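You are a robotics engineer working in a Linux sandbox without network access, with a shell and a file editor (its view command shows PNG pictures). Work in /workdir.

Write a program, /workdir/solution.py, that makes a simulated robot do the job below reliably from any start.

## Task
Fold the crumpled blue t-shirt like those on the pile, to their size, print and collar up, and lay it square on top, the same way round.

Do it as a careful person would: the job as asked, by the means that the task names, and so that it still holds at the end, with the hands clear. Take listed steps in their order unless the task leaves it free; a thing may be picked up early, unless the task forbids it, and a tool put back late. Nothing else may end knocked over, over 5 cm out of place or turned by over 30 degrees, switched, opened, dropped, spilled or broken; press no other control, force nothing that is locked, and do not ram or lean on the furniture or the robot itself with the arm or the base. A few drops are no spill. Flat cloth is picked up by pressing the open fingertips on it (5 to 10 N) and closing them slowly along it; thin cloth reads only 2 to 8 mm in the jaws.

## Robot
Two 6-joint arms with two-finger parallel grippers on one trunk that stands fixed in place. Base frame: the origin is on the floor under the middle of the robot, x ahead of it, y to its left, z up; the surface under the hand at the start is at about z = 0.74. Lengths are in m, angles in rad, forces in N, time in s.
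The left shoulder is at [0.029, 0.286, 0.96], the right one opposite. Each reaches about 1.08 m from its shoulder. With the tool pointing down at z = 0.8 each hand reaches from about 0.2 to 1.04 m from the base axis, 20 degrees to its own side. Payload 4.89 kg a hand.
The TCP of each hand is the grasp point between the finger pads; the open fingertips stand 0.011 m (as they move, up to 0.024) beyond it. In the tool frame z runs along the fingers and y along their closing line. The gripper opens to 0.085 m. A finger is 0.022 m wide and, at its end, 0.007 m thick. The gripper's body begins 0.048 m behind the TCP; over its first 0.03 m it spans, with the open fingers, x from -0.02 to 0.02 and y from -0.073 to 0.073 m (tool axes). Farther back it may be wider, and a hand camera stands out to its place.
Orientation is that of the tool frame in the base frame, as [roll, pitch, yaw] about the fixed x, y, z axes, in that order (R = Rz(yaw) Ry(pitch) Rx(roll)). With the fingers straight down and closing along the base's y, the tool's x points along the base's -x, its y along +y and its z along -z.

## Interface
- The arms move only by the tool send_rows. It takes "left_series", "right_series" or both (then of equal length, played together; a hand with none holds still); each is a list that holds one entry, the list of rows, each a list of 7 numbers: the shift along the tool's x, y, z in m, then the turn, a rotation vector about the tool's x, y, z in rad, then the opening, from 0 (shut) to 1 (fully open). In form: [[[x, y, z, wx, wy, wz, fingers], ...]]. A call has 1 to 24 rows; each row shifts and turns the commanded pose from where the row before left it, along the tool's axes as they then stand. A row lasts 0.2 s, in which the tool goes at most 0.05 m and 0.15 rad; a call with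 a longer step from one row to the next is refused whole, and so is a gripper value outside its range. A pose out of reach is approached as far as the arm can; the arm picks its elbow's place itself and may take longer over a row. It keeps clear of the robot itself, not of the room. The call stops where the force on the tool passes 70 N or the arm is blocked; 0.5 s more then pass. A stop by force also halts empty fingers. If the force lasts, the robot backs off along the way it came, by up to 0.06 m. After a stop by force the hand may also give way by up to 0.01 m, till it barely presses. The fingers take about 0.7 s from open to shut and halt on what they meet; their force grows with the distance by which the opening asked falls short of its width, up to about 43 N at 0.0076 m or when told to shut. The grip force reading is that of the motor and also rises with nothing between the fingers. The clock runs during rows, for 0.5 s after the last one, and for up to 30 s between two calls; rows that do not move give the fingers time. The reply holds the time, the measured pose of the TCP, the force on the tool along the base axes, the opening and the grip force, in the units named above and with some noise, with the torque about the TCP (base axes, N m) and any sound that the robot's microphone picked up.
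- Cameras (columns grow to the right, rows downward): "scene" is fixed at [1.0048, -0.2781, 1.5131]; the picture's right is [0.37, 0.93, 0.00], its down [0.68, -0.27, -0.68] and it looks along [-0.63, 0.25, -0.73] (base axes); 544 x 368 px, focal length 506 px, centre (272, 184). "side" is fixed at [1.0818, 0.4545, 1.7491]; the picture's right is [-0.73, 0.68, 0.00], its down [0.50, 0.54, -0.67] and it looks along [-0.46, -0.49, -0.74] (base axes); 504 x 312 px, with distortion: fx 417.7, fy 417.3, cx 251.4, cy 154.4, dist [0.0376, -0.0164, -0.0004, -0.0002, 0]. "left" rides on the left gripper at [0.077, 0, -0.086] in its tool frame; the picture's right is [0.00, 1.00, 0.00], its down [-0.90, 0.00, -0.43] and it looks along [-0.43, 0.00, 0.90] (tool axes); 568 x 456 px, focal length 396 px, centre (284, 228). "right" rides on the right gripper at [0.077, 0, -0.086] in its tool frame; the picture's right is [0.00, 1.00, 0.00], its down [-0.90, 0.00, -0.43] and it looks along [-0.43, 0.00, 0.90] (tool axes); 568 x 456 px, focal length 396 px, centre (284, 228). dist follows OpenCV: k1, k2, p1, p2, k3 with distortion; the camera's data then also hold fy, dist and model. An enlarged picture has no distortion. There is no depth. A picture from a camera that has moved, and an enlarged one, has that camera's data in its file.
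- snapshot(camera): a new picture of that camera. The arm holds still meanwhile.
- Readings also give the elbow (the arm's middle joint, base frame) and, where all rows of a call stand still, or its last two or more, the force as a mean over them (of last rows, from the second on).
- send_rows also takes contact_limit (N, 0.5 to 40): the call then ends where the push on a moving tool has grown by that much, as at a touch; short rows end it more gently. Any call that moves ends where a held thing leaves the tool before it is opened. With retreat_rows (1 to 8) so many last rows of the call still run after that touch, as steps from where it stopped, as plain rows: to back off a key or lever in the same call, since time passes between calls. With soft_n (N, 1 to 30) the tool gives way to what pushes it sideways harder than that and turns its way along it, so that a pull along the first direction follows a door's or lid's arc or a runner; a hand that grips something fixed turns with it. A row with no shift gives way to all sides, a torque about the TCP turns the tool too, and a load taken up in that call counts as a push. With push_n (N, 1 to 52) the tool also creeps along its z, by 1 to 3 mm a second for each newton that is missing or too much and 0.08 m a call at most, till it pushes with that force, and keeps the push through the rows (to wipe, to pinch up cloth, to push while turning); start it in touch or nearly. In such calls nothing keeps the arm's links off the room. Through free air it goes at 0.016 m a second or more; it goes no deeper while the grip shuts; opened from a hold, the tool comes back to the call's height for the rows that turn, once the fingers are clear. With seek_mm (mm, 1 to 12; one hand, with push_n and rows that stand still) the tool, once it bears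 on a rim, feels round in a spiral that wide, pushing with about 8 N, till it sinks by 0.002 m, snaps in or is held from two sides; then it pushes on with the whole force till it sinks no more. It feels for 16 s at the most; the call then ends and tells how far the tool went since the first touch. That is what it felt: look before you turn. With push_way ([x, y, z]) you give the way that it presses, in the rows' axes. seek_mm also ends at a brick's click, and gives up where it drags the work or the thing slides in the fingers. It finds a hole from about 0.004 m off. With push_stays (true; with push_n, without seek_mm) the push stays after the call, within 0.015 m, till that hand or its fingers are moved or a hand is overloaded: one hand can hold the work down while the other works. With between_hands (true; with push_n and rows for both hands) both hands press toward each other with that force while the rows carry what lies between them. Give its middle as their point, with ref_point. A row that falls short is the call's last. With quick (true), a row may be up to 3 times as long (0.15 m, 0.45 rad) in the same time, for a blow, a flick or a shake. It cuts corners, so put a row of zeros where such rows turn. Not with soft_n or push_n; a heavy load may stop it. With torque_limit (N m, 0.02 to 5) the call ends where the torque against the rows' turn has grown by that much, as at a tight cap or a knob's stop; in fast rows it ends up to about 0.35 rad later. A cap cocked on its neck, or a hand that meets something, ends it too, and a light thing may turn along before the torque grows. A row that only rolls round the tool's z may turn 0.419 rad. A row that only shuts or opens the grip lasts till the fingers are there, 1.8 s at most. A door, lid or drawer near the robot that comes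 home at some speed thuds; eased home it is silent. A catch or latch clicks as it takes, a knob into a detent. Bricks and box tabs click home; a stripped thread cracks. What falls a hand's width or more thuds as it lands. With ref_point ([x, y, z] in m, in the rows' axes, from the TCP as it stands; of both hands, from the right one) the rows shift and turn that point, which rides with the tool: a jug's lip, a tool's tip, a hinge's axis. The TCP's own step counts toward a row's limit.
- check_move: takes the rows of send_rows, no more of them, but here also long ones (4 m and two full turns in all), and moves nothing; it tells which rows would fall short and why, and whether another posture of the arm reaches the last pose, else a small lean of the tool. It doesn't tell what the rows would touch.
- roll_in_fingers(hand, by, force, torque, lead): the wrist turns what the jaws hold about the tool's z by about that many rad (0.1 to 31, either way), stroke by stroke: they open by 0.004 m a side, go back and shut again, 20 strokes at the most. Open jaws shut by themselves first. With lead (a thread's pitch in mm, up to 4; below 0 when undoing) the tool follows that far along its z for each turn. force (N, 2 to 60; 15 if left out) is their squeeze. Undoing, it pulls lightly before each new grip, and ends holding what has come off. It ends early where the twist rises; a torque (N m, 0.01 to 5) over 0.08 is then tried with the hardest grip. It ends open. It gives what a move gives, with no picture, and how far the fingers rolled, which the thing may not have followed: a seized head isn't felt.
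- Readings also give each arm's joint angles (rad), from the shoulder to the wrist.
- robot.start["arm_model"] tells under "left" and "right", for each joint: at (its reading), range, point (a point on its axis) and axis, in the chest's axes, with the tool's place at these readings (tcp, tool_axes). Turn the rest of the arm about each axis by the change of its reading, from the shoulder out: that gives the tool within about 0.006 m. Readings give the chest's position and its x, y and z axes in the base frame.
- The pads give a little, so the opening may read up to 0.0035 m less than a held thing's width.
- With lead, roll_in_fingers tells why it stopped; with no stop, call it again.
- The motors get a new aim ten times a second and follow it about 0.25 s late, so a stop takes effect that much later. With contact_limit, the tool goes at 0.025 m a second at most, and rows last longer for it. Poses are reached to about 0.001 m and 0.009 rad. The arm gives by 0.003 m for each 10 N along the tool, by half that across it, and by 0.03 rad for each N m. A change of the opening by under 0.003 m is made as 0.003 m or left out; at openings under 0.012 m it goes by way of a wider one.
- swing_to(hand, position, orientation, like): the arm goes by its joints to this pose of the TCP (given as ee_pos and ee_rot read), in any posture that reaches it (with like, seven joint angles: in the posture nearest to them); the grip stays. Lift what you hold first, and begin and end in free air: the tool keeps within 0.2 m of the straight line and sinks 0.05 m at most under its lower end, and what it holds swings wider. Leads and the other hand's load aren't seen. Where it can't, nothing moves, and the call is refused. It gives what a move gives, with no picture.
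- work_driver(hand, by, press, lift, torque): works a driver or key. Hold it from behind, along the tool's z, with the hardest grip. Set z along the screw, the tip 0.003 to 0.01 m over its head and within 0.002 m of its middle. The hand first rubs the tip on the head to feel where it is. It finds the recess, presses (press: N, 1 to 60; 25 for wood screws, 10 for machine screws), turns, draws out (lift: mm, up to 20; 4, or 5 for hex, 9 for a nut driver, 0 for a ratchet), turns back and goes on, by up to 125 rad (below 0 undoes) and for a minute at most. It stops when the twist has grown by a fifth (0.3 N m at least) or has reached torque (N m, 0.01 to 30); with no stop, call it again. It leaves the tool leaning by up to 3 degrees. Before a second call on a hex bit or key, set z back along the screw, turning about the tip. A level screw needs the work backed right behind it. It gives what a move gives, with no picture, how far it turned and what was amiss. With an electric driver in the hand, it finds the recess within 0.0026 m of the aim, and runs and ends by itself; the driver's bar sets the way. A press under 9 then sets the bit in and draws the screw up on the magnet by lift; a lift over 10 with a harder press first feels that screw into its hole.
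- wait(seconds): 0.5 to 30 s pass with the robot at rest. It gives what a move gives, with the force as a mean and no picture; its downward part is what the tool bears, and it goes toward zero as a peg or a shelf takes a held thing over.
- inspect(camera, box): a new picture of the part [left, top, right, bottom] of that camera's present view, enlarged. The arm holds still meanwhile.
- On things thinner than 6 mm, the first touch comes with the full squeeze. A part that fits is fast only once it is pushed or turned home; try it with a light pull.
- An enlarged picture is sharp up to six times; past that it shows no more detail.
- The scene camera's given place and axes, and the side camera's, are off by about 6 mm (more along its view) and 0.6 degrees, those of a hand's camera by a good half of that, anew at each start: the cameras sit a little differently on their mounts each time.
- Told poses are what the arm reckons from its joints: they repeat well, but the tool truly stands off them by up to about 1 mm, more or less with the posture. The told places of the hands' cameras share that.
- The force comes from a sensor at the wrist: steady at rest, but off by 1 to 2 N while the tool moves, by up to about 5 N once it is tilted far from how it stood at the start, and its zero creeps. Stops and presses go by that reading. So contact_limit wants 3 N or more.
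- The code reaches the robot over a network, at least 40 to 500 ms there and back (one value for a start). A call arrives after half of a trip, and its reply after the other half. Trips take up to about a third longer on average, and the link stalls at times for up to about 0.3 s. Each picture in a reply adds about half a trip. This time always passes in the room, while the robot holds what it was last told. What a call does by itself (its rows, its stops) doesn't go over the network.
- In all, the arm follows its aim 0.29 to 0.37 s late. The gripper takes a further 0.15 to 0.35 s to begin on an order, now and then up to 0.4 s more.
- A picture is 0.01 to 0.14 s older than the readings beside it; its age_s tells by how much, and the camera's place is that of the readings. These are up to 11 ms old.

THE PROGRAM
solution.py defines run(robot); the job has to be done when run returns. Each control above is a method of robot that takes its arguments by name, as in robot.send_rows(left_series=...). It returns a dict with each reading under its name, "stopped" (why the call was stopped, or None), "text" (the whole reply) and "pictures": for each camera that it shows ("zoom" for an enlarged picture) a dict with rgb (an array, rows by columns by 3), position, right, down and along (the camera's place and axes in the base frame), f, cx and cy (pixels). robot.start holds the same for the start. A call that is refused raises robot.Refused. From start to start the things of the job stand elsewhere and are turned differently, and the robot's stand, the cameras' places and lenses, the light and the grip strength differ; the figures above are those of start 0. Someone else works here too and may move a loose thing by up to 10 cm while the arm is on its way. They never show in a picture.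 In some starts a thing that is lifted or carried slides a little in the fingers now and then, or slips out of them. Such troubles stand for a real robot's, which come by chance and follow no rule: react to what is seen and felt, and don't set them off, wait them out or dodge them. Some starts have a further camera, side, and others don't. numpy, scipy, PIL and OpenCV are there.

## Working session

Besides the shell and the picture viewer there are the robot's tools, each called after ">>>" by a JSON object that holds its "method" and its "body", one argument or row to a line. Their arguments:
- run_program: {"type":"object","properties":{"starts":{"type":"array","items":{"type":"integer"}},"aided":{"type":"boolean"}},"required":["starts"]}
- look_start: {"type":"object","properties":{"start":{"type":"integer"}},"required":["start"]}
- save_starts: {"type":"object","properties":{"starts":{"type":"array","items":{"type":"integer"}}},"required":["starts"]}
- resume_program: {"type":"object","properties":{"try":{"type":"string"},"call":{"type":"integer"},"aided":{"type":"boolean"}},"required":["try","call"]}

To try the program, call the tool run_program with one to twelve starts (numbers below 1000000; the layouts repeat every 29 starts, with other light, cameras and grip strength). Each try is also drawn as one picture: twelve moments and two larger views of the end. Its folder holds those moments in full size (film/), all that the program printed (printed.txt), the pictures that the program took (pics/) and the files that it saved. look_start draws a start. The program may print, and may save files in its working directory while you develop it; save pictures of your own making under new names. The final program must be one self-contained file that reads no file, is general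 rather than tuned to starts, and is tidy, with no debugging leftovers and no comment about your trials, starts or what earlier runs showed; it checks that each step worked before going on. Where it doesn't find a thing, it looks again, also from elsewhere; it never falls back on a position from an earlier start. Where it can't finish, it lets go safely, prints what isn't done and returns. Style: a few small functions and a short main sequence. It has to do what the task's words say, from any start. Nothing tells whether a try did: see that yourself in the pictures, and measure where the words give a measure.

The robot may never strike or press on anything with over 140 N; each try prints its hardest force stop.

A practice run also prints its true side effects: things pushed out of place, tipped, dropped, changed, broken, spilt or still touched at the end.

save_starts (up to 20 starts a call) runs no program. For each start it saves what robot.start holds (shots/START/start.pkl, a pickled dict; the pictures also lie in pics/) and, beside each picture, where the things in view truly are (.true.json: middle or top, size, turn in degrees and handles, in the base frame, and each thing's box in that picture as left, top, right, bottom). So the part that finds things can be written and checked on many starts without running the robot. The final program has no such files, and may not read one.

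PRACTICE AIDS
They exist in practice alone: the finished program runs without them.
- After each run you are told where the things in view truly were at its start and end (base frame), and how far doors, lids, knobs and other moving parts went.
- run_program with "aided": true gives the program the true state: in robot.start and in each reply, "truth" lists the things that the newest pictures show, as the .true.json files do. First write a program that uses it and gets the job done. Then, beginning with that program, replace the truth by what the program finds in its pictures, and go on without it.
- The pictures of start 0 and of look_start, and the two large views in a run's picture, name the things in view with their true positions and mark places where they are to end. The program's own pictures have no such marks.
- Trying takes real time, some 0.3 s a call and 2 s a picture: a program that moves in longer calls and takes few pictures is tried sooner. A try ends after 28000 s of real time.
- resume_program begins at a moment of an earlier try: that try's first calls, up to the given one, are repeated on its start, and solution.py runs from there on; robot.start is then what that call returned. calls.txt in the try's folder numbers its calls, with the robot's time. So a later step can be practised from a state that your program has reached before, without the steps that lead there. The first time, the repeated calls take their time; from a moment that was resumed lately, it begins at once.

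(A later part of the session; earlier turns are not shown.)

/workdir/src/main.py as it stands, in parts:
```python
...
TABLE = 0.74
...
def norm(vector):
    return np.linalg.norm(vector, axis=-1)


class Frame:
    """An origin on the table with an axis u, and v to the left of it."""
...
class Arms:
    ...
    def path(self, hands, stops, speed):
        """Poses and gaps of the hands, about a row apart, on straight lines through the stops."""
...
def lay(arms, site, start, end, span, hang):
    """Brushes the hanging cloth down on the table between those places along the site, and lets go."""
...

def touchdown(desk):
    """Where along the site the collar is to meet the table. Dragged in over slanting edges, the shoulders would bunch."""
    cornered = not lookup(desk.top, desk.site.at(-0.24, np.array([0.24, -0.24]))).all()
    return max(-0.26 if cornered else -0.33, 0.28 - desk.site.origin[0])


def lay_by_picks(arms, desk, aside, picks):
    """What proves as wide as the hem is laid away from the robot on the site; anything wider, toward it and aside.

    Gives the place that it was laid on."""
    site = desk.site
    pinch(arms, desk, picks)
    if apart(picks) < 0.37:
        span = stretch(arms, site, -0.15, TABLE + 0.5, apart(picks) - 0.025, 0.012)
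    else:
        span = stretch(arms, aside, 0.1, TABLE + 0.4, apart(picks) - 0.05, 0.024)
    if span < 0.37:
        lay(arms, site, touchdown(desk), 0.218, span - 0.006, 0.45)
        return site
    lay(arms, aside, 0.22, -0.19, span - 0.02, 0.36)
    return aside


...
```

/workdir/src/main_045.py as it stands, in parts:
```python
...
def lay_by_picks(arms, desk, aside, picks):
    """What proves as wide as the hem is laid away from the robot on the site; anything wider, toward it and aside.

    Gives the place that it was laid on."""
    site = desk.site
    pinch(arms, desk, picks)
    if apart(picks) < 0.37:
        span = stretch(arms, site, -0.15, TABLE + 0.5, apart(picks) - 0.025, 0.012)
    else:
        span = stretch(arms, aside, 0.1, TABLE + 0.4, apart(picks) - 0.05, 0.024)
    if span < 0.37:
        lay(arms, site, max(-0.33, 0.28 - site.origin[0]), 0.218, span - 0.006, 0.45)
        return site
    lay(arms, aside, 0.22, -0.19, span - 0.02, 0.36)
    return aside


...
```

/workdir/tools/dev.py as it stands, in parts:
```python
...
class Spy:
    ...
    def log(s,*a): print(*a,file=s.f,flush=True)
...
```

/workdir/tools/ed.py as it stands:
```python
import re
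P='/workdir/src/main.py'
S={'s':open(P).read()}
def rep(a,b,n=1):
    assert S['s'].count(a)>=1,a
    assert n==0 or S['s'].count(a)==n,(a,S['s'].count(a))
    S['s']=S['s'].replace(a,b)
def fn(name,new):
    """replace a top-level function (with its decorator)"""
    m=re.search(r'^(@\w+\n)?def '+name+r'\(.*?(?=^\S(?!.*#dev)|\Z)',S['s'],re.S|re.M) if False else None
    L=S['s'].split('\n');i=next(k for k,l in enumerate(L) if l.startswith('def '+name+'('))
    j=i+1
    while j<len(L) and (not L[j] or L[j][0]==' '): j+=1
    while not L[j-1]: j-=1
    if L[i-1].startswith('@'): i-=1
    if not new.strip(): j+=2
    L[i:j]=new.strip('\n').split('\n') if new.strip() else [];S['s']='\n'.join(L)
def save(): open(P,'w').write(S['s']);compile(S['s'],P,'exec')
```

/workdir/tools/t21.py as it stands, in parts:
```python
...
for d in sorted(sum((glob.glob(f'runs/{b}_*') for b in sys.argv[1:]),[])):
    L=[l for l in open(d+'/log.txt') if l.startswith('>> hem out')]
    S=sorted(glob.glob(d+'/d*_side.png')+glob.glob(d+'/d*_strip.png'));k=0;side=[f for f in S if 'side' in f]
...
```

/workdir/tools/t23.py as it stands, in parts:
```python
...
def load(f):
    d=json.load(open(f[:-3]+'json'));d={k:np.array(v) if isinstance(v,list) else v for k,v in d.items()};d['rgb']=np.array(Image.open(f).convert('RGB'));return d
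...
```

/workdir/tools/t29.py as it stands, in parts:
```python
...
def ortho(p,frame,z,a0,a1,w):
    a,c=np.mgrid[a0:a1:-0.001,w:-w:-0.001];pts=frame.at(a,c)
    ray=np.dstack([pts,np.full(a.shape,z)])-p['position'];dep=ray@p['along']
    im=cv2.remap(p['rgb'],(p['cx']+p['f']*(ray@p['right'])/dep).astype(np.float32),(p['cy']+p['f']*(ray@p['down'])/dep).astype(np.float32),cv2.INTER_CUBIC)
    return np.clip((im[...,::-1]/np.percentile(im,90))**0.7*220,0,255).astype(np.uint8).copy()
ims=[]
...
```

```bash
cd /workdir; cp src/main.py src/main_046.py; python - <<'E'
import sys
sys.path.insert(0,'tools')
from ed import *
fn('touchdown','')
rep("lay(arms, site, touchdown(desk), 0.218, span - 0.006, 0.45)","lay(arms, site, max(-0.33, 0.28 - site.origin[0]), 0.218, span - 0.006, 0.45)")
save()
E
diff src/main.py src/main_045.py; cat src/v.py; cat tools/t29.py; cat tools/t23.py; tail -5 src/main.py; grep -h misfit runs/04[4-6]*/log.txt | awk '{print $(NF-1), $NF}' | sort | uniq -c | sort -k1 -n -r | head -40
```

```text
824c824
<         crease = Frame(frame.at(0, SIDE[hand] * (desk.pile.width / 2 - 0.003)), frame.u)
---
>         crease = Frame(frame.at(0, SIDE[hand] * (desk.pile.width / 2 - 0.004)), frame.u)
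874c874
<     return (np.all(abs(edges) < [0.018, 0.024, 0.022, 0.022]) and fill > 0.84
---
>     return (np.all(abs(edges) < [0.018, 0.024, 0.018, 0.018]) and fill > 0.84
VAR.update(snap=0); VARS=[dict(tilt=0.08),dict(tilt=0.14)]
ATTEMPTS=4
import sys;A=sys.argv[1:]
exec(open('tools/t23.py').read().split("if __name__")[0])
def ortho(p,frame,z,a0,a1,w):
    a,c=np.mgrid[a0:a1:-0.001,w:-w:-0.001];pts=frame.at(a,c)
    ray=np.dstack([pts,np.full(a.shape,z)])-p['position'];dep=ray@p['along']
    im=cv2.remap(p['rgb'],(p['cx']+p['f']*(ray@p['right'])/dep).astype(np.float32),(p['cy']+p['f']*(ray@p['down'])/dep).astype(np.float32),cv2.INTER_CUBIC)
    return np.clip((im[...,::-1]/np.percentile(im,90))**0.7*220,0,255).astype(np.uint8).copy()
ims=[]
for d in sorted(sum((glob.glob(f'runs/{b}_*') for b in A),[])):
    pics=sorted(p for p in glob.glob(d+'/pics/*.png') if not os.path.basename(p).startswith('000'))
    k=-1;cur=None
    for l in open(d+'/log.txt'):
        if re.match(r'#\d+ .* snapshot',l): k+=1
        if l.startswith('>> flat at'):
            a,b=[np.array(eval(x)) for x in re.findall(r'\[.*?\]',l)];v=(a-b)/np.linalg.norm(a-b);u=np.array([v[1],-v[0]]);F=Frame((a+b)/2-0.23*u,u)
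        if l.startswith('>> strip'):
            im=ortho(load(pics[k]),F,TABLE+0.004,0.27,-0.27,0.135)
            for x in (35,235): cv2.line(im,(x,0),(x,540),(0,200,0),1)
            cv2.line(im,(0,40),(270,40),(0,200,0),1)
            cv2.putText(im,d[5:].replace('start',''),(3,14),0,0.5,(0,0,255),1);ims.append(im)
while len(ims)%7: ims.append(ims[0]*0)
for j in range(0,len(ims),14): cv2.imwrite('view/%s.png'%'abcdef'[j//14],np.vstack([np.hstack(ims[i:i+7]) for i in range(j,min(j+14,len(ims)),7)]))
import sys,glob,re,json,os,cv2,numpy as np
from PIL import Image
src=''.join(l for l in open('src/main.py') if '#dev' not in l);exec(src)
def load(f):
    d=json.load(open(f[:-3]+'json'));d={k:np.array(v) if isinstance(v,list) else v for k,v in d.items()};d['rgb']=np.array(Image.open(f).convert('RGB'));return d
def cases(d):
    pics=sorted(p for p in glob.glob(d+'/pics/*.png') if not os.path.basename(p).startswith('000'))
    k=-1;pile=None;last=None
    for l in open(d+'/log.txt'):
        if re.match(r'#\d+ .* snapshot',l): k+=1;last='final'
        if l.startswith('>> pile'):
            v=[float(x) for x in re.findall(r'-?\d+\.?\d*(?:e-?\d+)?',l)]
            pile=Packet(Frame(v[:2],np.array([np.cos(np.radians(v[2])),np.sin(np.radians(v[2]))])),v[3],v[4],v[5],None)
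        if l.startswith('>> packet'): last='packet'
        if l.startswith('>> neat') and k<len(pics): yield last,pics[k],pile,l.strip()
def sticks(outline,frame):
    along,across=frame.local(GRID[filled(outline)])
    return np.array([[v.max()-np.percentile(v,q) for v in (-along,along,-across,across)] for q in (98,95)])
def sticks2(outline,frame):
    "protrusion beyond the 25th percentile & median of edge"
    along,across=frame.local(outline);out=[]
    for v,w in ((-along,across),(along,across),(-across,along),(across,along)):
        lo,hi=np.percentile(w,[0,100]);e=np.array([v[abs(w-t)<0.002].max() for t in np.arange(lo+0.015,hi-0.015,0.002)])
        out.append((v.max()-np.median(e),v.max()-np.percentile(e,75)))
    return np.array(out).T
if __name__=='__main__':
  ims=[]
  for d in sorted(sum((glob.glob(f'runs/{b}_*') for b in sys.argv[1:]),[])):
    for kind,f,pile,l in cases(d):
        if kind!='final': continue
        p=load(f);view=see(p,pile.top+0.02);o=outlines(view.cloth&covered(pile,0.2))[0]
        s=sticks(o,pile.frame);s2=sticks2(o,pile.frame)
        print(f[5:].replace('/pics',''),(s[0]*1000).round().astype(int),(s2[0]*1000).round().astype(int),(s2[1]*1000).round().astype(int),l[7:])
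        # aligned picture
        a,c=np.mgrid[0.16:-0.16:-0.001,0.15:-0.15:-0.001];pts=pile.frame.at(a,c)
        ray=np.dstack([pts,np.full(a.shape,pile.top+0.02)])-p['position'];dep=ray@p['along']
        im=cv2.remap(p['rgb'],(p['cx']+p['f']*(ray@p['right'])/dep).astype(np.float32),(p['cy']+p['f']*(ray@p['down'])/dep).astype(np.float32),cv2.INTER_CUBIC)
        im=np.clip(im[...,::-1]*(190/np.percentile(im,90)),0,255).astype(np.uint8).copy()
        cv2.putText(im,d[5:].replace('start','')+' '+os.path.basename(f)[:3]+' %d'%(s2[0].max()*1000),(3,14),0,0.5,(0,0,255),1);ims.append(im)
  while len(ims)%6: ims.append(ims[0]*0)
  for j in range(0,len(ims),24): cv2.imwrite('view/%s.png'%'abcdef'[j//24],np.vstack([np.hstack(ims[i:i+6]) for i in range(j,min(j+24,len(ims)),6)]))
            clear_hands(arms)
    else:
        print("not done: the shirt does not lie neatly folded on the pile")
    if desk:
        slide_back(arms, desk, desk.home)
     57 0.0 0.0
      1 9.68 0.0
      1 9.32 0.0
      1 7.32 0.0
      1 62.16 0.0
      1 6.84 0.0
      1 6.68 0.0
      1 6.2 0.0
      1 58.08 0.0
      1 51.4 0.0
      1 5.56 0.0
      1 49.32 0.0
      1 49.28 2.36
      1 4.72 0.0
      1 4.44 0.0
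      1 4.16 0.0
      1 38.08 0.0
      1 36.48 0.0
      1 32.72 0.0
      1 29.68 0.0
      1 28.92 0.0
      1 24.04 0.0
      1 21.36 0.0
      1 19.68 0.0
      1 17.72 0.0
      1 16.68 0.0
      1 16.08 0.16
      1 12.52 0.0
      1 1.8 0.0
      1 1.64 0.0
      1 1.4 0.0
      1 0.92 0.0
      1 0.2 0.0
      1 0.08 0.0
```

View /workdir/view/a.png

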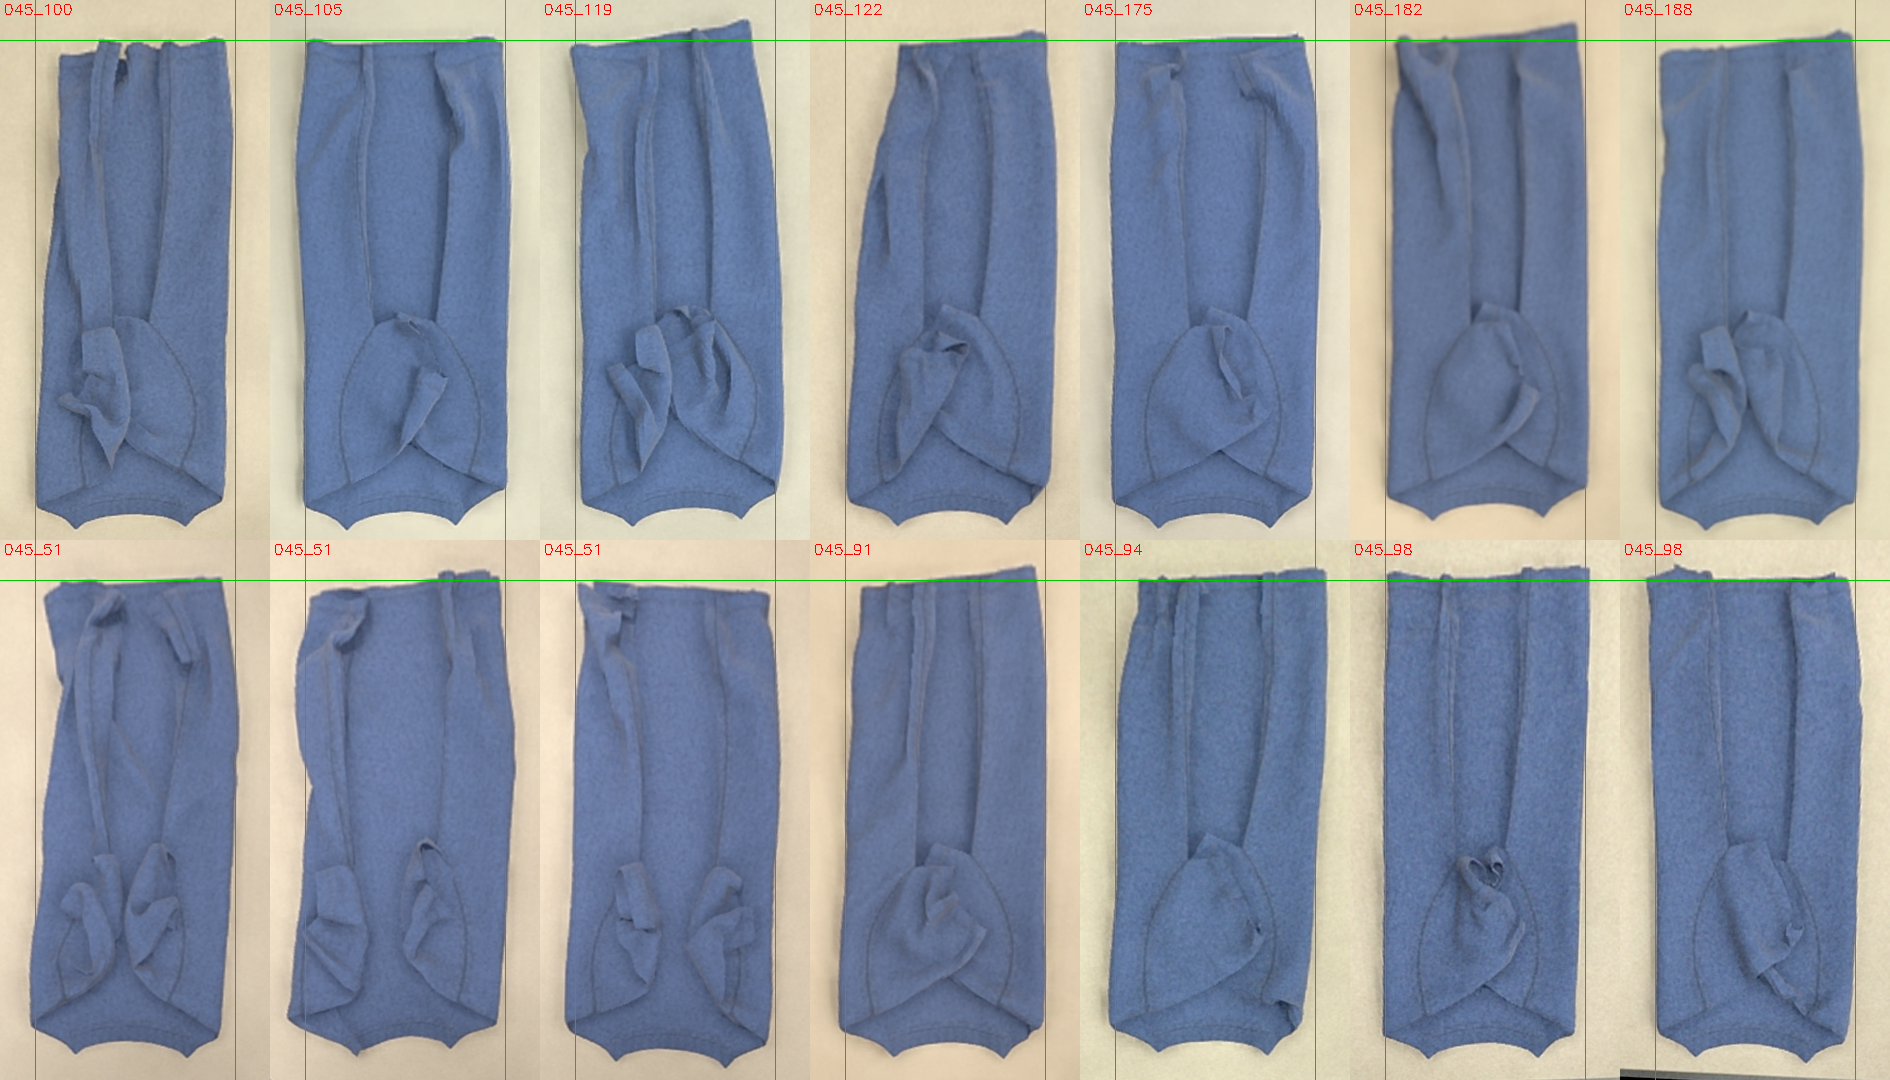

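```bash
cd /workdir; for d in runs/045_*; do echo "== $d"; grep -h '>> \(hem out\|catch\|strip\|flat at\)' $d/log.txt | sed 's/>> //' | tr '\n' '|' | cut -c1-700; echo; done; ls runs/045_start122
```

```text
== runs/045_start100
flat at [0.864, 0.234] [0.859, -0.11]|hem out 0.059|hem out 0.062|strip 0.481 0.18 0.189 0.171 -3.13|

== runs/045_start105
flat at [0.93, 0.306] [0.93, -0.038]|hem out 0.061|hem out 0.071|strip 0.484 0.203 0.214 0.197 0.187|

== runs/045_start119
flat at [0.902, 0.382] [0.891, 0.038]|hem out 0.066|hem out 0.083|strip 0.489 0.197 0.206 0.185 -0.969|

== runs/045_start122
flat at [1.034, 0.197] [1.018, -0.147]|hem out 0.066|hem out 0.062|strip 0.479 0.196 0.204 0.182 -5.611|

== runs/045_start175
flat at [1.022, 0.182] [1.014, -0.162]|hem out 0.053|hem out 0.061|strip 0.487 0.201 0.21 0.193 -2.01|

== runs/045_start182
flat at [1.029, 0.178] [1.019, -0.165]|hem out 0.055|hem out 0.058|strip 0.483 0.194 0.201 0.185 -1.944|

== runs/045_start188
flat at [0.931, 0.277] [0.921, -0.067]|hem out 0.065|hem out 0.068|strip 0.483 0.199 0.208 0.191 -1.967|

== runs/045_start51
flat at [0.902, -0.044] [0.884, -0.388]|hem out 0.055|hem out 0.073|strip 0.471 0.186 0.204 0.178 -7.009|flat at [0.891, -0.026] [0.876, -0.37]|hem out 0.061|hem out 0.059|strip 0.472 0.203 0.225 0.195 -5.377|flat at [0.871, -0.022] [0.897, -0.365]|hem out 0.061|hem out 0.054|strip 0.474 0.2 0.207 0.191 2.423|

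== runs/045_start91
flat at [0.925, 0.184] [0.919, -0.16]|hem out 0.06|hem out 0.059|strip 0.477 0.196 0.205 0.188 -2.57|

== runs/045_start94
flat at [0.921, 0.219] [0.921, -0.125]|hem out 0.064|hem out 0.051|strip 0.476 0.198 0.207 0.191 -2.942|

== runs/045_start98
flat at [0.917, 0.263] [0.907, -0.081]|hem out 0.066|hem out 0.059|strip 0.479 0.194 0.204 0.192 -2.719|flat at [0.895, 0.258] [0.914, -0.086]|hem out 0.067|hem out 0.063|strip 0.48 0.199 0.215 0.195 2.486|

== runs/045_start99
flat at [0.858, 0.294] [0.854, -0.05]|hem out 0.066|hem out 0.067|strip 0.484 0.201 0.206 0.195 -1.226|flat at [0.834, 0.291] [0.877, -0.05]|hem out 0.063|hem out 0.067|strip 0.468 0.187 0.206 0.18 6.152|

calls.txt
d01_pile.png
d02_heap.png
d03_tail.png
d04_hem.png
d05_flat.png
d06_side.png
d07_side.png
d08_side.png
d09_side.png
d10_strip.png
d11_pile.png
d12_packet.png
d13_pile.png
d14_packet.png
d15_final.png
d16_final.png
film
film.png
log.txt
pics
printed.txt
solution.py
```

```bash
cd /workdir; cat > tools/t30.py <<'E'
import sys;A=sys.argv[1:]
exec(open('tools/t29.py').read().split("ims=[]")[0].split("\n",1)[1])
rows=[]
for d in A:
    d='runs/'+d
    pics=sorted(p for p in glob.glob(d+'/pics/*.png') if not os.path.basename(p).startswith('000'))
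    k=-1;ims=[]
    for l in open(d+'/log.txt'):
        if re.match(r'#\d+ .* snapshot',l): k+=1
        if l.startswith('>> flat at'):
            a,b=[np.array(eval(x)) for x in re.findall(r'\[.*?\]',l)];v=(a-b)/np.linalg.norm(a-b);u=np.array([v[1],-v[0]]);F=Frame((a+b)/2-0.23*u,u)
        if l.startswith('>> strip') or l.startswith('>> hem out') or l.startswith('>> flat at'):
            im=ortho(load(pics[k]),F,TABLE+0.004,0.27,-0.27,0.22)
            for x in (120,320): cv2.line(im,(x,0),(x,540),(0,200,0),1)
            cv2.line(im,(0,40),(440,40),(0,200,0),1)
            cv2.putText(im,d[5:].replace('start',''),(3,14),0,0.5,(0,0,255),1);ims.append(im)
            if l.startswith('>> strip'): break
    rows.append(np.hstack(ims[-4:]))
im=np.vstack(rows);cv2.imwrite('view/a.png',cv2.resize(im,None,fx=0.85,fy=0.85,interpolation=cv2.INTER_AREA))
E
python tools/t30.py 045_start122 045_start100 045_start94 045_start188
```

```text
(no output)
```

View /workdir/view/a.png

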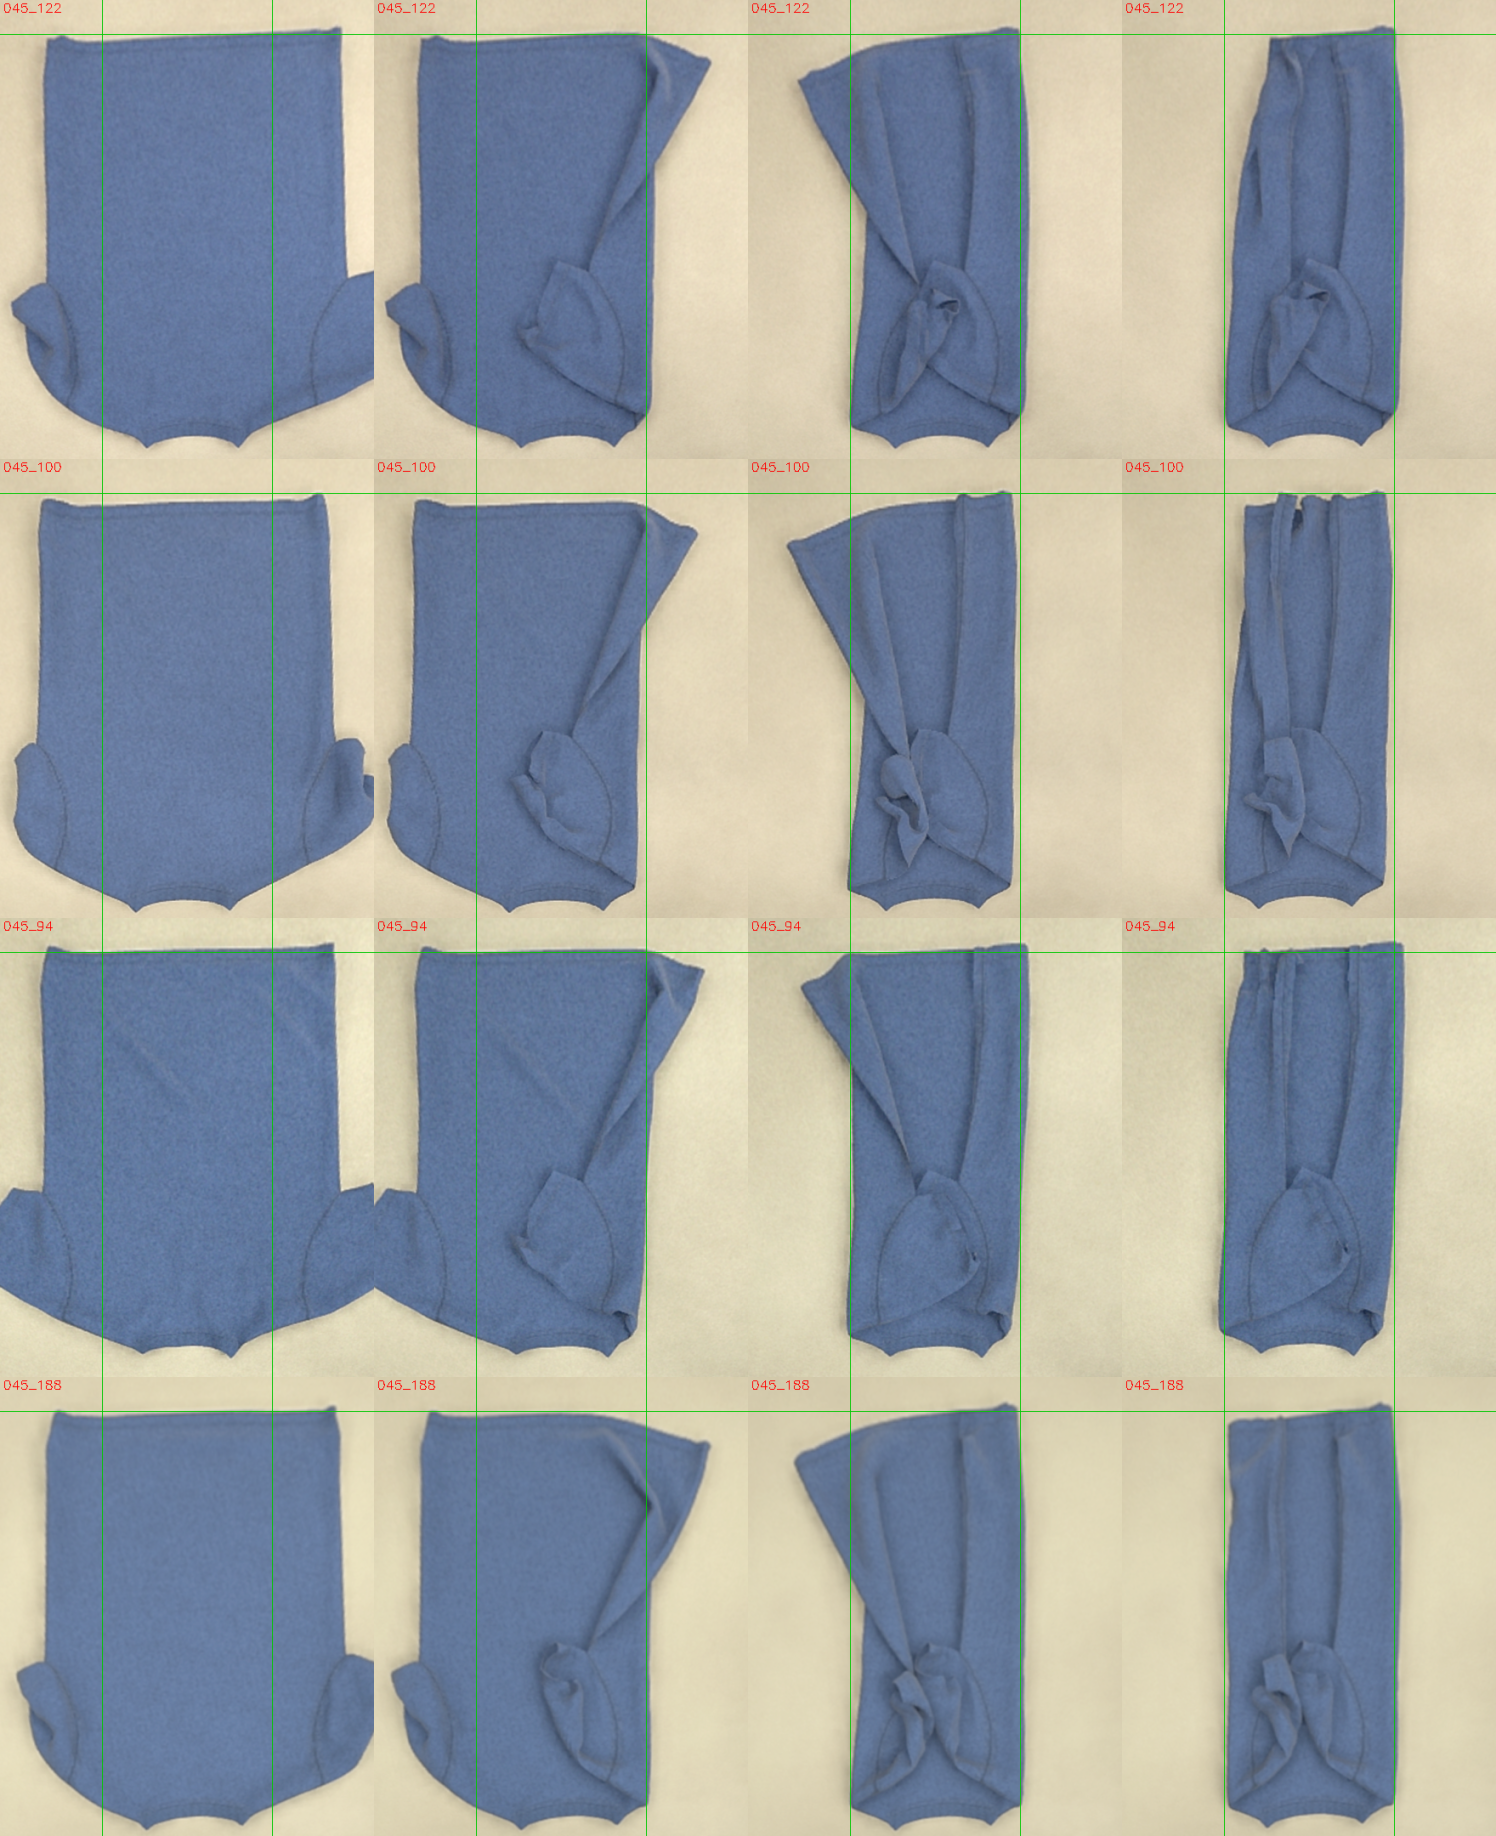

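```bash
cd /workdir; cat tools/dev.py; ls src tools; cat src/x.py; grep -n "" runs/045_start122/calls.txt | sed -n 1,200p | cut -c1-110 | head -150
```

```text
import time as _time, pickle as _pickle
class Spy:
    """development wrapper: logs every call (and the truth when aided) to log.txt"""
    def __init__(s, robot):
        s._r=robot; s.start=robot.start; s.Refused=robot.Refused; s.f=open('log.txt','a'); s.n=0; s.truth=None; s.t0=_time.time()
        s._truth(robot.start)
        p=np.r_[robot.start['left_ee_pos'],robot.start['right_ee_pos']]; DEV['layout']=int(round(p.sum()*1e4)); VAR.update(VARS[DEV['layout']%len(VARS)] if VARS else {}); s.log('>> layout',DEV['layout'],VAR)
    def _truth(s,r):
        for th in r.get('truth') or []:
            if th['name']=='blue t-shirt':
                s.truth=th; s.log('      truth own',th['own_corners'],'neck',th['neck'],'open',th['lies_open'],'top',th['top_z'],{k:v for k,v in th.items() if k not in('name','centre','corners','top_z','own_corners','lies_open','neck','box')})
    def log(s,*a): print(*a,file=s.f,flush=True)
    def __getattr__(s,name):
        fn=getattr(s._r,name)
        def call(**kw):
            t=_time.time(); r=fn(**kw); s.n+=1
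            opt={k:v for k,v in kw.items() if not k.endswith('series')}
            hs=[h for h in('left','right') if h+'_series' in kw or kw.get('hand')==h]
            txt=' | '.join(f"{h[0].upper()} {r[h+'_ee_pos']} F{r[h+'_contact_force']} gap {r[h+'_finger_gap']} {r[h+'_grip_force']}" for h in hs if h+'_ee_pos' in r)
            n=[len(kw[h+'_series'][0]) for h in hs if h+'_series' in kw]
            s.log(f"#{s.n} t={r.get('t')} real={_time.time()-t:.0f}/{_time.time()-s.t0:.0f} {name} {n[:1] or ''} {opt or ''} {'STOP:'+str(r['stopped']) if r.get('stopped') else ''} {txt}")
            extra=[l for l in r.get('text','').split('\n') if l and not l.startswith(('t:','left_','right_','chest','left joints','right joints'))]
            if extra: s.log('      note',' / '.join(extra)[:400])
            s._truth(r)
            return r
        return call
DEV={'n':0,'log':None}
def note(*a):
    with open('log.txt','a') as f: print('>>',*[np.round(x,3).tolist() if isinstance(x,(float,np.floating,np.ndarray,tuple,list)) else x for x in a],file=f)
def show(name,mid,lines=(),points=(),half=0.36):
    im=np.clip(DEV['ortho']*1.3,0,255).astype(np.uint8);k=1 if half>0.4 else 2
    im=cv2.resize(im,None,fx=k,fy=k,interpolation=cv2.INTER_CUBIC)
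    px=lambda p:np.round(((np.asarray(p)-GRID[0,0])/CELL+0.5)*k-0.5).astype(np.int32)[...,::-1]
    for l,c in zip(lines,[(255,0,0),(0,200,0),(255,255,0),(255,0,255)]*3): cv2.polylines(im,[np.ascontiguousarray(px(l))],True,c,1)
    for p in points: cv2.circle(im,tuple(int(v) for v in px(p)),4,(255,255,255),1)
    c,r=px(mid);h=int(half/CELL*k);im=np.pad(im,((h,h),(h,h),(0,0)))[r:r+2*h,c:c+2*h][::-1,::-1]
    DEV['n']+=1;cv2.imwrite('d%02d_%s.png'%(DEV['n'],name),im[:,:,::-1])
def corners_of(F,l,w): return F.at(np.array([1,1,-1,-1])*l/2,np.array([1,-1,-1,1])*w/2)
LAYOUT={0: [0.534, 0.173, 1.08, 0.696, -0.342, 1.041], 1: [0.587, 0.318, 1.092, 0.612, -0.133, 1.034], 2: [0.576, 0.308, 1.057, 0.555, -0.078, 1.005], 3: [0.44, 0.527, 1.061, 0.56, 0.022, 1.068], 4: [0.534, 0.172, 1.031, 0.675, -0.343, 1.071], 5: [0.618, 0.276, 1.106, 0.587, -0.2, 1.0], 6: [0.588, 0.188, 1.033, 0.689, -0.314, 1.04], 7: [0.577, 0.281, 1.003, 0.546, -0.297, 1.006], 8: [0.647, 0.321, 1.061, 0.523, -0.201, 1.074], 9: [0.544, 0.135, 1.008, 0.508, -0.36, 1.052], 10: [0.559, 0.487, 1.054, 0.558, -0.052, 1.008], 11: [0.534, 0.173, 1.005, 0.592, -0.275, 1.01], 12: [0.59, 0.414, 1.077, 0.578, -0.192, 1.085], 13: [0.524, 0.199, 1.032, 0.507, -0.24, 1.076], 14: [0.434, 0.565, 1.093, 0.618, -0.018, 1.008], 15: [0.674, 0.44, 1.082, 0.547, -0.124, 1.074], 16: [0.606, 0.18, 1.026, 0.603, -0.346, 1.094], 17: [0.554, 0.084, 1.036, 0.527, -0.497, 1.018], 18: [0.533, 0.171, 1.091, 0.62, -0.264, 1.088], 19: [0.557, 0.06, 1.037, 0.418, -0.499, 1.081], 20: [0.539, 0.153, 1.005, 0.552, -0.217, 1.031], 21: [0.55, 0.109, 1.081, 0.54, -0.298, 1.102], 22: [0.515, 0.359, 1.027, 0.55, -0.105, 1.074], 23: [0.573, 0.184, 1.009, 0.602, -0.41, 1.022], 24: [0.648, 0.263, 1.046, 0.537, -0.284, 1.072], 25: [0.538, 0.156, 1.076, 0.675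, -0.242, 1.027], 26: [0.568, 0.257, 1.009, 0.562, -0.237, 1.042], 27: [0.56, 0.003, 1.061, 0.51, -0.571, 1.057], 28: [0.534, 0.389, 1.054, 0.55, -0.108, 1.035]}
VAR={};VARS={}
def snap(arms,hands):
    if VAR.get('snap'):
        for h in hands: arms.robot.snapshot(camera=h)
def cams(arms):
    if VAR.get('snap'):
        for c in ('scene','side'):
            if c in arms.robot.start['pictures']: arms.robot.snapshot(camera=c)
src:
main.py
main_018.py
main_021.py
main_030.py
main_032.py
main_035.py
main_036.py
main_037.py
main_038.py
main_044.py
main_045.py
main_046.py
r1.py
r2.py
r3.py
v.py
vf.py
x.py
x_check.py

tools:
brief.sh
build.py
cat.py
crop.py
dev.py
ed.py
grid.py
kin.py
lg.py
lib0.py
lib1.py
mont.py
notes.py
ortho.py
plan.py
reach.py
res.py
t1.py
t10.py
t11.py
t12.py
t13.py
t14.py
t15.py
t16.py
t17.py
t18.py
t19.py
t2.py
t20.py
t21.py
t22.py
t23.py
t24.py
t25.py
t26.py
t27.py
t28.py
t29.py
t3.py
t30.py
t4.py
t5.py
t6.py
t7.py
t8.py
t9.py
tables.pkl
tables.py
top22.npy
VAR.update(snap=0)
ATTEMPTS=1
_spread=spread
def touchdown(desk): return max(VAR.get('td',-0.26),0.28-desk.site.origin[0])
def spread(arms,desk,xy,swaps):
    _spread(arms,desk,xy,swaps)
    for td in (-0.33,-0.22,-0.26):
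        VAR['td']=td;note('TD',td)
        outline,_=find_shirt(arms,desk)
        with suppress(Missed): lay_by_picks(arms,desk,desk.site,far_hem(outline,desk.site))
        outline,_=find_shirt(arms,desk);lies_flat(outline,desk.site)
1:1 2.9 s send_rows
2:2 3.0 s snapshot
3:3 3.4 s snapshot
4:4 6.5 s send_rows
5:5 6.5 s snapshot
6:6 8.2 s send_rows
7:7 8.3 s snapshot
8:8 11.7 s send_rows
9:9 11.8 s snapshot
10:10 16.0 s send_rows
11:11 18.1 s send_rows
12:12 20.1 s send_rows
13:13 22.5 s send_rows
14:14 25.6 s send_rows
15:15 29.8 s send_rows
16:16 29.9 s snapshot
17:17 33.7 s send_rows
18:18 35.8 s send_rows
19:19 38.9 s send_rows
20:20 40.2 s send_rows
21:21 41.5 s send_rows
22:22 42.8 s send_rows
23:23 44.1 s send_rows
24:24 45.4 s send_rows
25:25 49.7 s send_rows
26:26 51.2 s send_rows
27:27 52.5 s send_rows
28:28 56.4 s send_rows
29:29 56.5 s snapshot
30:30 60.7 s send_rows
31:31 63.4 s send_rows
32:32 66.8 s send_rows
33:33 68.1 s send_rows
34:34 69.4 s send_rows
35:35 70.9 s send_rows
36:36 72.2 s send_rows
37:37 73.5 s send_rows
38:38 74.7 s send_rows
39:39 80.4 s send_rows
40:40 81.8 s send_rows
41:41 83.3 s send_rows
42:42 87.8 s send_rows
43:43 87.9 s snapshot
44:44 90.5 s send_rows
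45:45 90.6 s snapshot
46:46 93.0 s send_rows
47:47 93.1 s snapshot
48:48 94.2 s send_rows
49:49 94.3 s snapshot
50:50 95.3 s send_rows
51:51 95.4 s snapshot
52:52 99.5 s send_rows
53:53 102.2 s send_rows
54:54 106.3 s send_rows
55:55 107.8 s send_rows
56:56 109.1 s send_rows
57:57 113.8 s send_rows
58:58 113.9 s snapshot
59:59 118.6 s send_rows
60:60 120.7 s send_rows
61:61 123.3 s send_rows
62:62 124.8 s send_rows
63:63 126.1 s send_rows
64:64 131.6 s send_rows
65:65 131.6 s snapshot
66:66 135.4 s send_rows
67:67 138.1 s send_rows
68:68 140.6 s send_rows
69:69 142.0 s send_rows
70:70 143.3 s send_rows
71:71 146.8 s send_rows
72:72 146.9 s snapshot
73:73 151.1 s send_rows
74:74 153.2 s send_rows
75:75 155.7 s send_rows
76:76 157.0 s send_rows
77:77 158.3 s send_rows
78:78 162.2 s send_rows
79:79 162.2 s snapshot
80:80 166.4 s send_rows
81:81 169.7 s send_rows
82:82 175.2 s send_rows
83:83 176.7 s send_rows
84:84 177.9 s send_rows
85:85 183.7 s send_rows
86:86 183.8 s snapshot
87:87 186.2 s send_rows
88:88 186.2 s snapshot
89:89 189.5 s send_rows
90:90 189.6 s snapshot
91:91 193.9 s send_rows
92:92 199.0 s send_rows
93:93 204.0 s send_rows
94:94 207.5 s send_rows
95:95 210.8 s send_rows
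96:96 210.9 s snapshot
97:97 212.4 s send_rows
98:98 212.5 s snapshot
99:99 215.6 s send_rows
100:100 215.6 s snapshot
101:101 220.8 s send_rows
102:102 224.6 s send_rows
103:103 230.2 s send_rows
104:104 231.1 s send_rows
105:105 235.1 s send_rows
106:106 236.6 s send_rows
107:107 241.5 s send_rows
108:108 241.6 s snapshot
109:109 244.6 s send_rows
110:110 250.0 s send_rows
111:111 254.1 s send_rows
112:112 257.6 s send_rows
113:113 261.0 s send_rows
114:114 261.1 s snapshot
```

```bash
cd /workdir; for v in 037 038 044; do echo == $v; awk '/^def fold_sleeve/,/^def fold_in_half/' src/main_$v.py | grep -v '#dev'; done | head -150; ls runs | sed 's/_.*//' | uniq -c | tr '\n' ' '; ls runs | grep '^0\(39\|4[0-3]\)'
```

```text
== 037
def fold_sleeve(arms, desk, hand, crease):
    outline, _ = find_shirt(arms, desk)
    pick = sleeve_end(outline, crease, hand)
    along, across = crease.local(pick.xy)
    end = crease.at(along, SIDE[hand] * 0.008 - across)
    pinch(arms, desk, {hand: pick})
    fold_over(arms, {hand: end}, 0.022, -SIDE[hand] * crease.v)


@retried
def fold_hem(arms, desk, hand, crease, flat):
    """The hem's corner, which the sleeve may have drawn up or over, goes to the mirror of its flat place."""
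    outline, _ = find_shirt(arms, desk)
    pick = hem_corner(outline, crease, hand)
    along, across = crease.local(hem_corner(flat, crease, hand).xy)
    end = crease.at(along - 0.003, SIDE[hand] * 0.003 - across)
    beyond = SIDE[hand] * crease.local(pick.xy)[1] + BITE
    if beyond > 0.008:
        if beyond > 0.05 or not catch(arms, desk, hand, pick):
            pinch(arms, desk, {hand: pick})
        fold_over(arms, {hand: end}, 0.014, -SIDE[hand] * crease.v, (0.012 if beyond > 0.05 else 0.024) * crease.u)


def fold_sides(arms, desk):
    calibrate(arms, desk)
    outline, _ = find_shirt(arms, desk)
    frame = flat_frame(outline, desk.site)
    for hand in ("right", "left"):
        crease = Frame(frame.at(0, SIDE[hand] * (desk.pile.width / 2 - 0.004)), frame.u)
        fold_sleeve(arms, desk, hand, crease)
        fold_hem(arms, desk, hand, crease, outline)


@retried
def fold_in_half(arms, desk):
== 038
def fold_sleeve(arms, desk, hand, crease):
    outline, _ = find_shirt(arms, desk)
    pick = sleeve_end(outline, crease, hand)
    along, across = crease.local(pick.xy)
    end = crease.at(along, SIDE[hand] * 0.008 - across)
    pinch(arms, desk, {hand: pick})
    fold_over(arms, {hand: end}, 0.022, -SIDE[hand] * crease.v)


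@retried
def fold_hem(arms, desk, hand, crease, flat):
    """The hem's corner, which the sleeve may have drawn up or over, goes to the mirror of its flat place."""
    outline, _ = find_shirt(arms, desk)
    pick = hem_corner(outline, crease, hand)
    along, across = crease.local(hem_corner(flat, crease, hand).xy)
    end = crease.at(along - 0.003, SIDE[hand] * 0.003 - across)
    beyond = SIDE[hand] * crease.local(pick.xy)[1] + BITE
    if beyond > 0.008:
        if beyond > 0.05 or not catch(arms, desk, hand, pick):
            pinch(arms, desk, {hand: pick})
        fold_over(arms, {hand: end}, 0.014, -SIDE[hand] * crease.v, (0.012 if beyond > 0.05 else 0.024) * crease.u)


def fold_sides(arms, desk):
    calibrate(arms, desk)
    outline, _ = find_shirt(arms, desk)
    frame = flat_frame(outline, desk.site)
    for hand in ("right", "left"):
        crease = Frame(frame.at(0, SIDE[hand] * (desk.pile.width / 2 - 0.004)), frame.u)
        fold_sleeve(arms, desk, hand, crease)
        fold_hem(arms, desk, hand, crease, outline)


@retried
def fold_in_half(arms, desk):
== 044
def fold_sleeve(arms, desk, hand, crease):
    """The sleeve ends a little toward the collar: a taut side edge leaves the hem's corner lying flat."""
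    outline, _ = find_shirt(arms, desk)
    pick = sleeve_end(outline, crease, hand)
    along, across = crease.local(pick.xy)
    end = crease.at(along - 0.015, SIDE[hand] * 0.008 - across)
    pinch(arms, desk, {hand: pick})
    fold_over(arms, {hand: end}, 0.022, -SIDE[hand] * crease.v)


@retried
def fold_hem(arms, desk, hand, crease, flat):
    """The hem's corner, which the sleeve may have drawn up or over, goes to the mirror of its flat place."""
    outline, _ = find_shirt(arms, desk)
    pick = hem_corner(outline, crease, hand)
    along, across = crease.local(hem_corner(flat, crease, hand).xy)
    end = crease.at(along - 0.003, SIDE[hand] * 0.003 - across)
    beyond = SIDE[hand] * crease.local(pick.xy)[1] + BITE
    if beyond > 0.008:
        if beyond > 0.05 or not catch(arms, desk, hand, pick):
            pinch(arms, desk, {hand: pick})
        fold_over(arms, {hand: end}, 0.014, -SIDE[hand] * crease.v, (0.012 if beyond > 0.05 else 0.024) * crease.u)


def fold_sides(arms, desk):
    calibrate(arms, desk)
    outline, _ = find_shirt(arms, desk)
    frame = flat_frame(outline, desk.site)
    for hand in ("right", "left"):
        crease = Frame(frame.at(0, SIDE[hand] * (desk.pile.width / 2 - 0.002)), frame.u)
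        fold_sleeve(arms, desk, hand, crease)
        fold_hem(arms, desk, hand, crease, outline)


@retried
def fold_in_half(arms, desk):
      1 002       1 004      12 005       6 006       6 007       1 008       1 009       1 010       1 011       1 012       1 013       1 014      12 015       5 016       1 017       6 018       6 019       6 020       6 021       6 022       1 023       1 024       1 025       1 026       1 027       1 028       1 029       1 030       6 031       6 032      12 033       1 034      12 035      12 036      12 037      12 038       1 039       1 040       1 041       1 042       1 043      12 044      12 045       6 046 039_start146
040_start146
041_start146
042_start146
043_start146
```

```bash
cd /workdir; grep -n '^#\(51\|65\|72\|79\|86\|114\) ' runs/045_start122/log.txt | cut -c1-90; sed -n '/^#72 /,/^#79 /p' runs/045_start122/log.txt | cut -c1-200; python tools/t29.py 037 038 044; ls -la view/[a-f].png
```

```text
89:#51 t=None real=1/616 snapshot  {'camera': 'left'}  
108:#65 t=None real=1/763 snapshot  {'camera': 'left'}  
117:#72 t=None real=1/851 snapshot  {'camera': 'left'}  
127:#79 t=None real=1/924 snapshot  {'camera': 'left'}  
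139:#86 t=None real=1/1104 snapshot  {'camera': 'right'}  
187:#114 t=None real=1/1488 snapshot  {'camera': 'right'}  
#72 t=None real=1/851 snapshot  {'camera': 'left'}  
      note taken
>> hem out 0.062
#73 t=151.1 real=5/856 send_rows [16]   L [0.9774, 0.1847, 0.7737] F[0.4, -0.2, -0.1] gap 0.042 0.1 | R [0.4493, -0.3978, 1.0722] F[0.2, -0.6, -0.4] gap 0.0275 0.1
#74 t=153.2 real=12/868 send_rows [7] {'push_n': 7}  L [0.9739, 0.1634, 0.7666] F[0.7, 1.5, 5.0] gap 0.0023 43.3
>> gaps [2.3]
#75 t=155.7 real=22/890 send_rows [9]   L [0.99, 0.09, 0.7767] F[0.5, -0.1, 0.1] gap 0.0023 43.9
#76 t=157.0 real=10/900 send_rows [1]   L [0.9898, 0.0899, 0.7766] F[0.4, -0.2, 0.6] gap 0.0284 0.2
#77 t=158.3 real=10/910 send_rows [3]   L [0.9866, 0.0508, 0.7825] F[-0.1, 0.3, 0.2] gap 0.0284 0.1
#78 t=162.2 real=13/923 send_rows [16]   L [0.6142, 0.0347, 1.2922] F[0.4, -0.4, -0.5] gap 0.0853 0.0 | R [0.4505, -0.5467, 1.0742] F[-0.1, -0.7, -1.1] gap 0.0275 0.1
#79 t=None real=1/924 snapshot  {'camera': 'left'}  
-rw-r--r-- 1 agent agent 2741212 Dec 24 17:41 view/a.png
-rw-r--r-- 1 agent agent 2811443 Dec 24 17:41 view/b.png
-rw-r--r-- 1 agent agent 2945224 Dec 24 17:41 view/c.png
-rw-r--r-- 1 agent agent 2157631 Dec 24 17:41 view/d.png
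```

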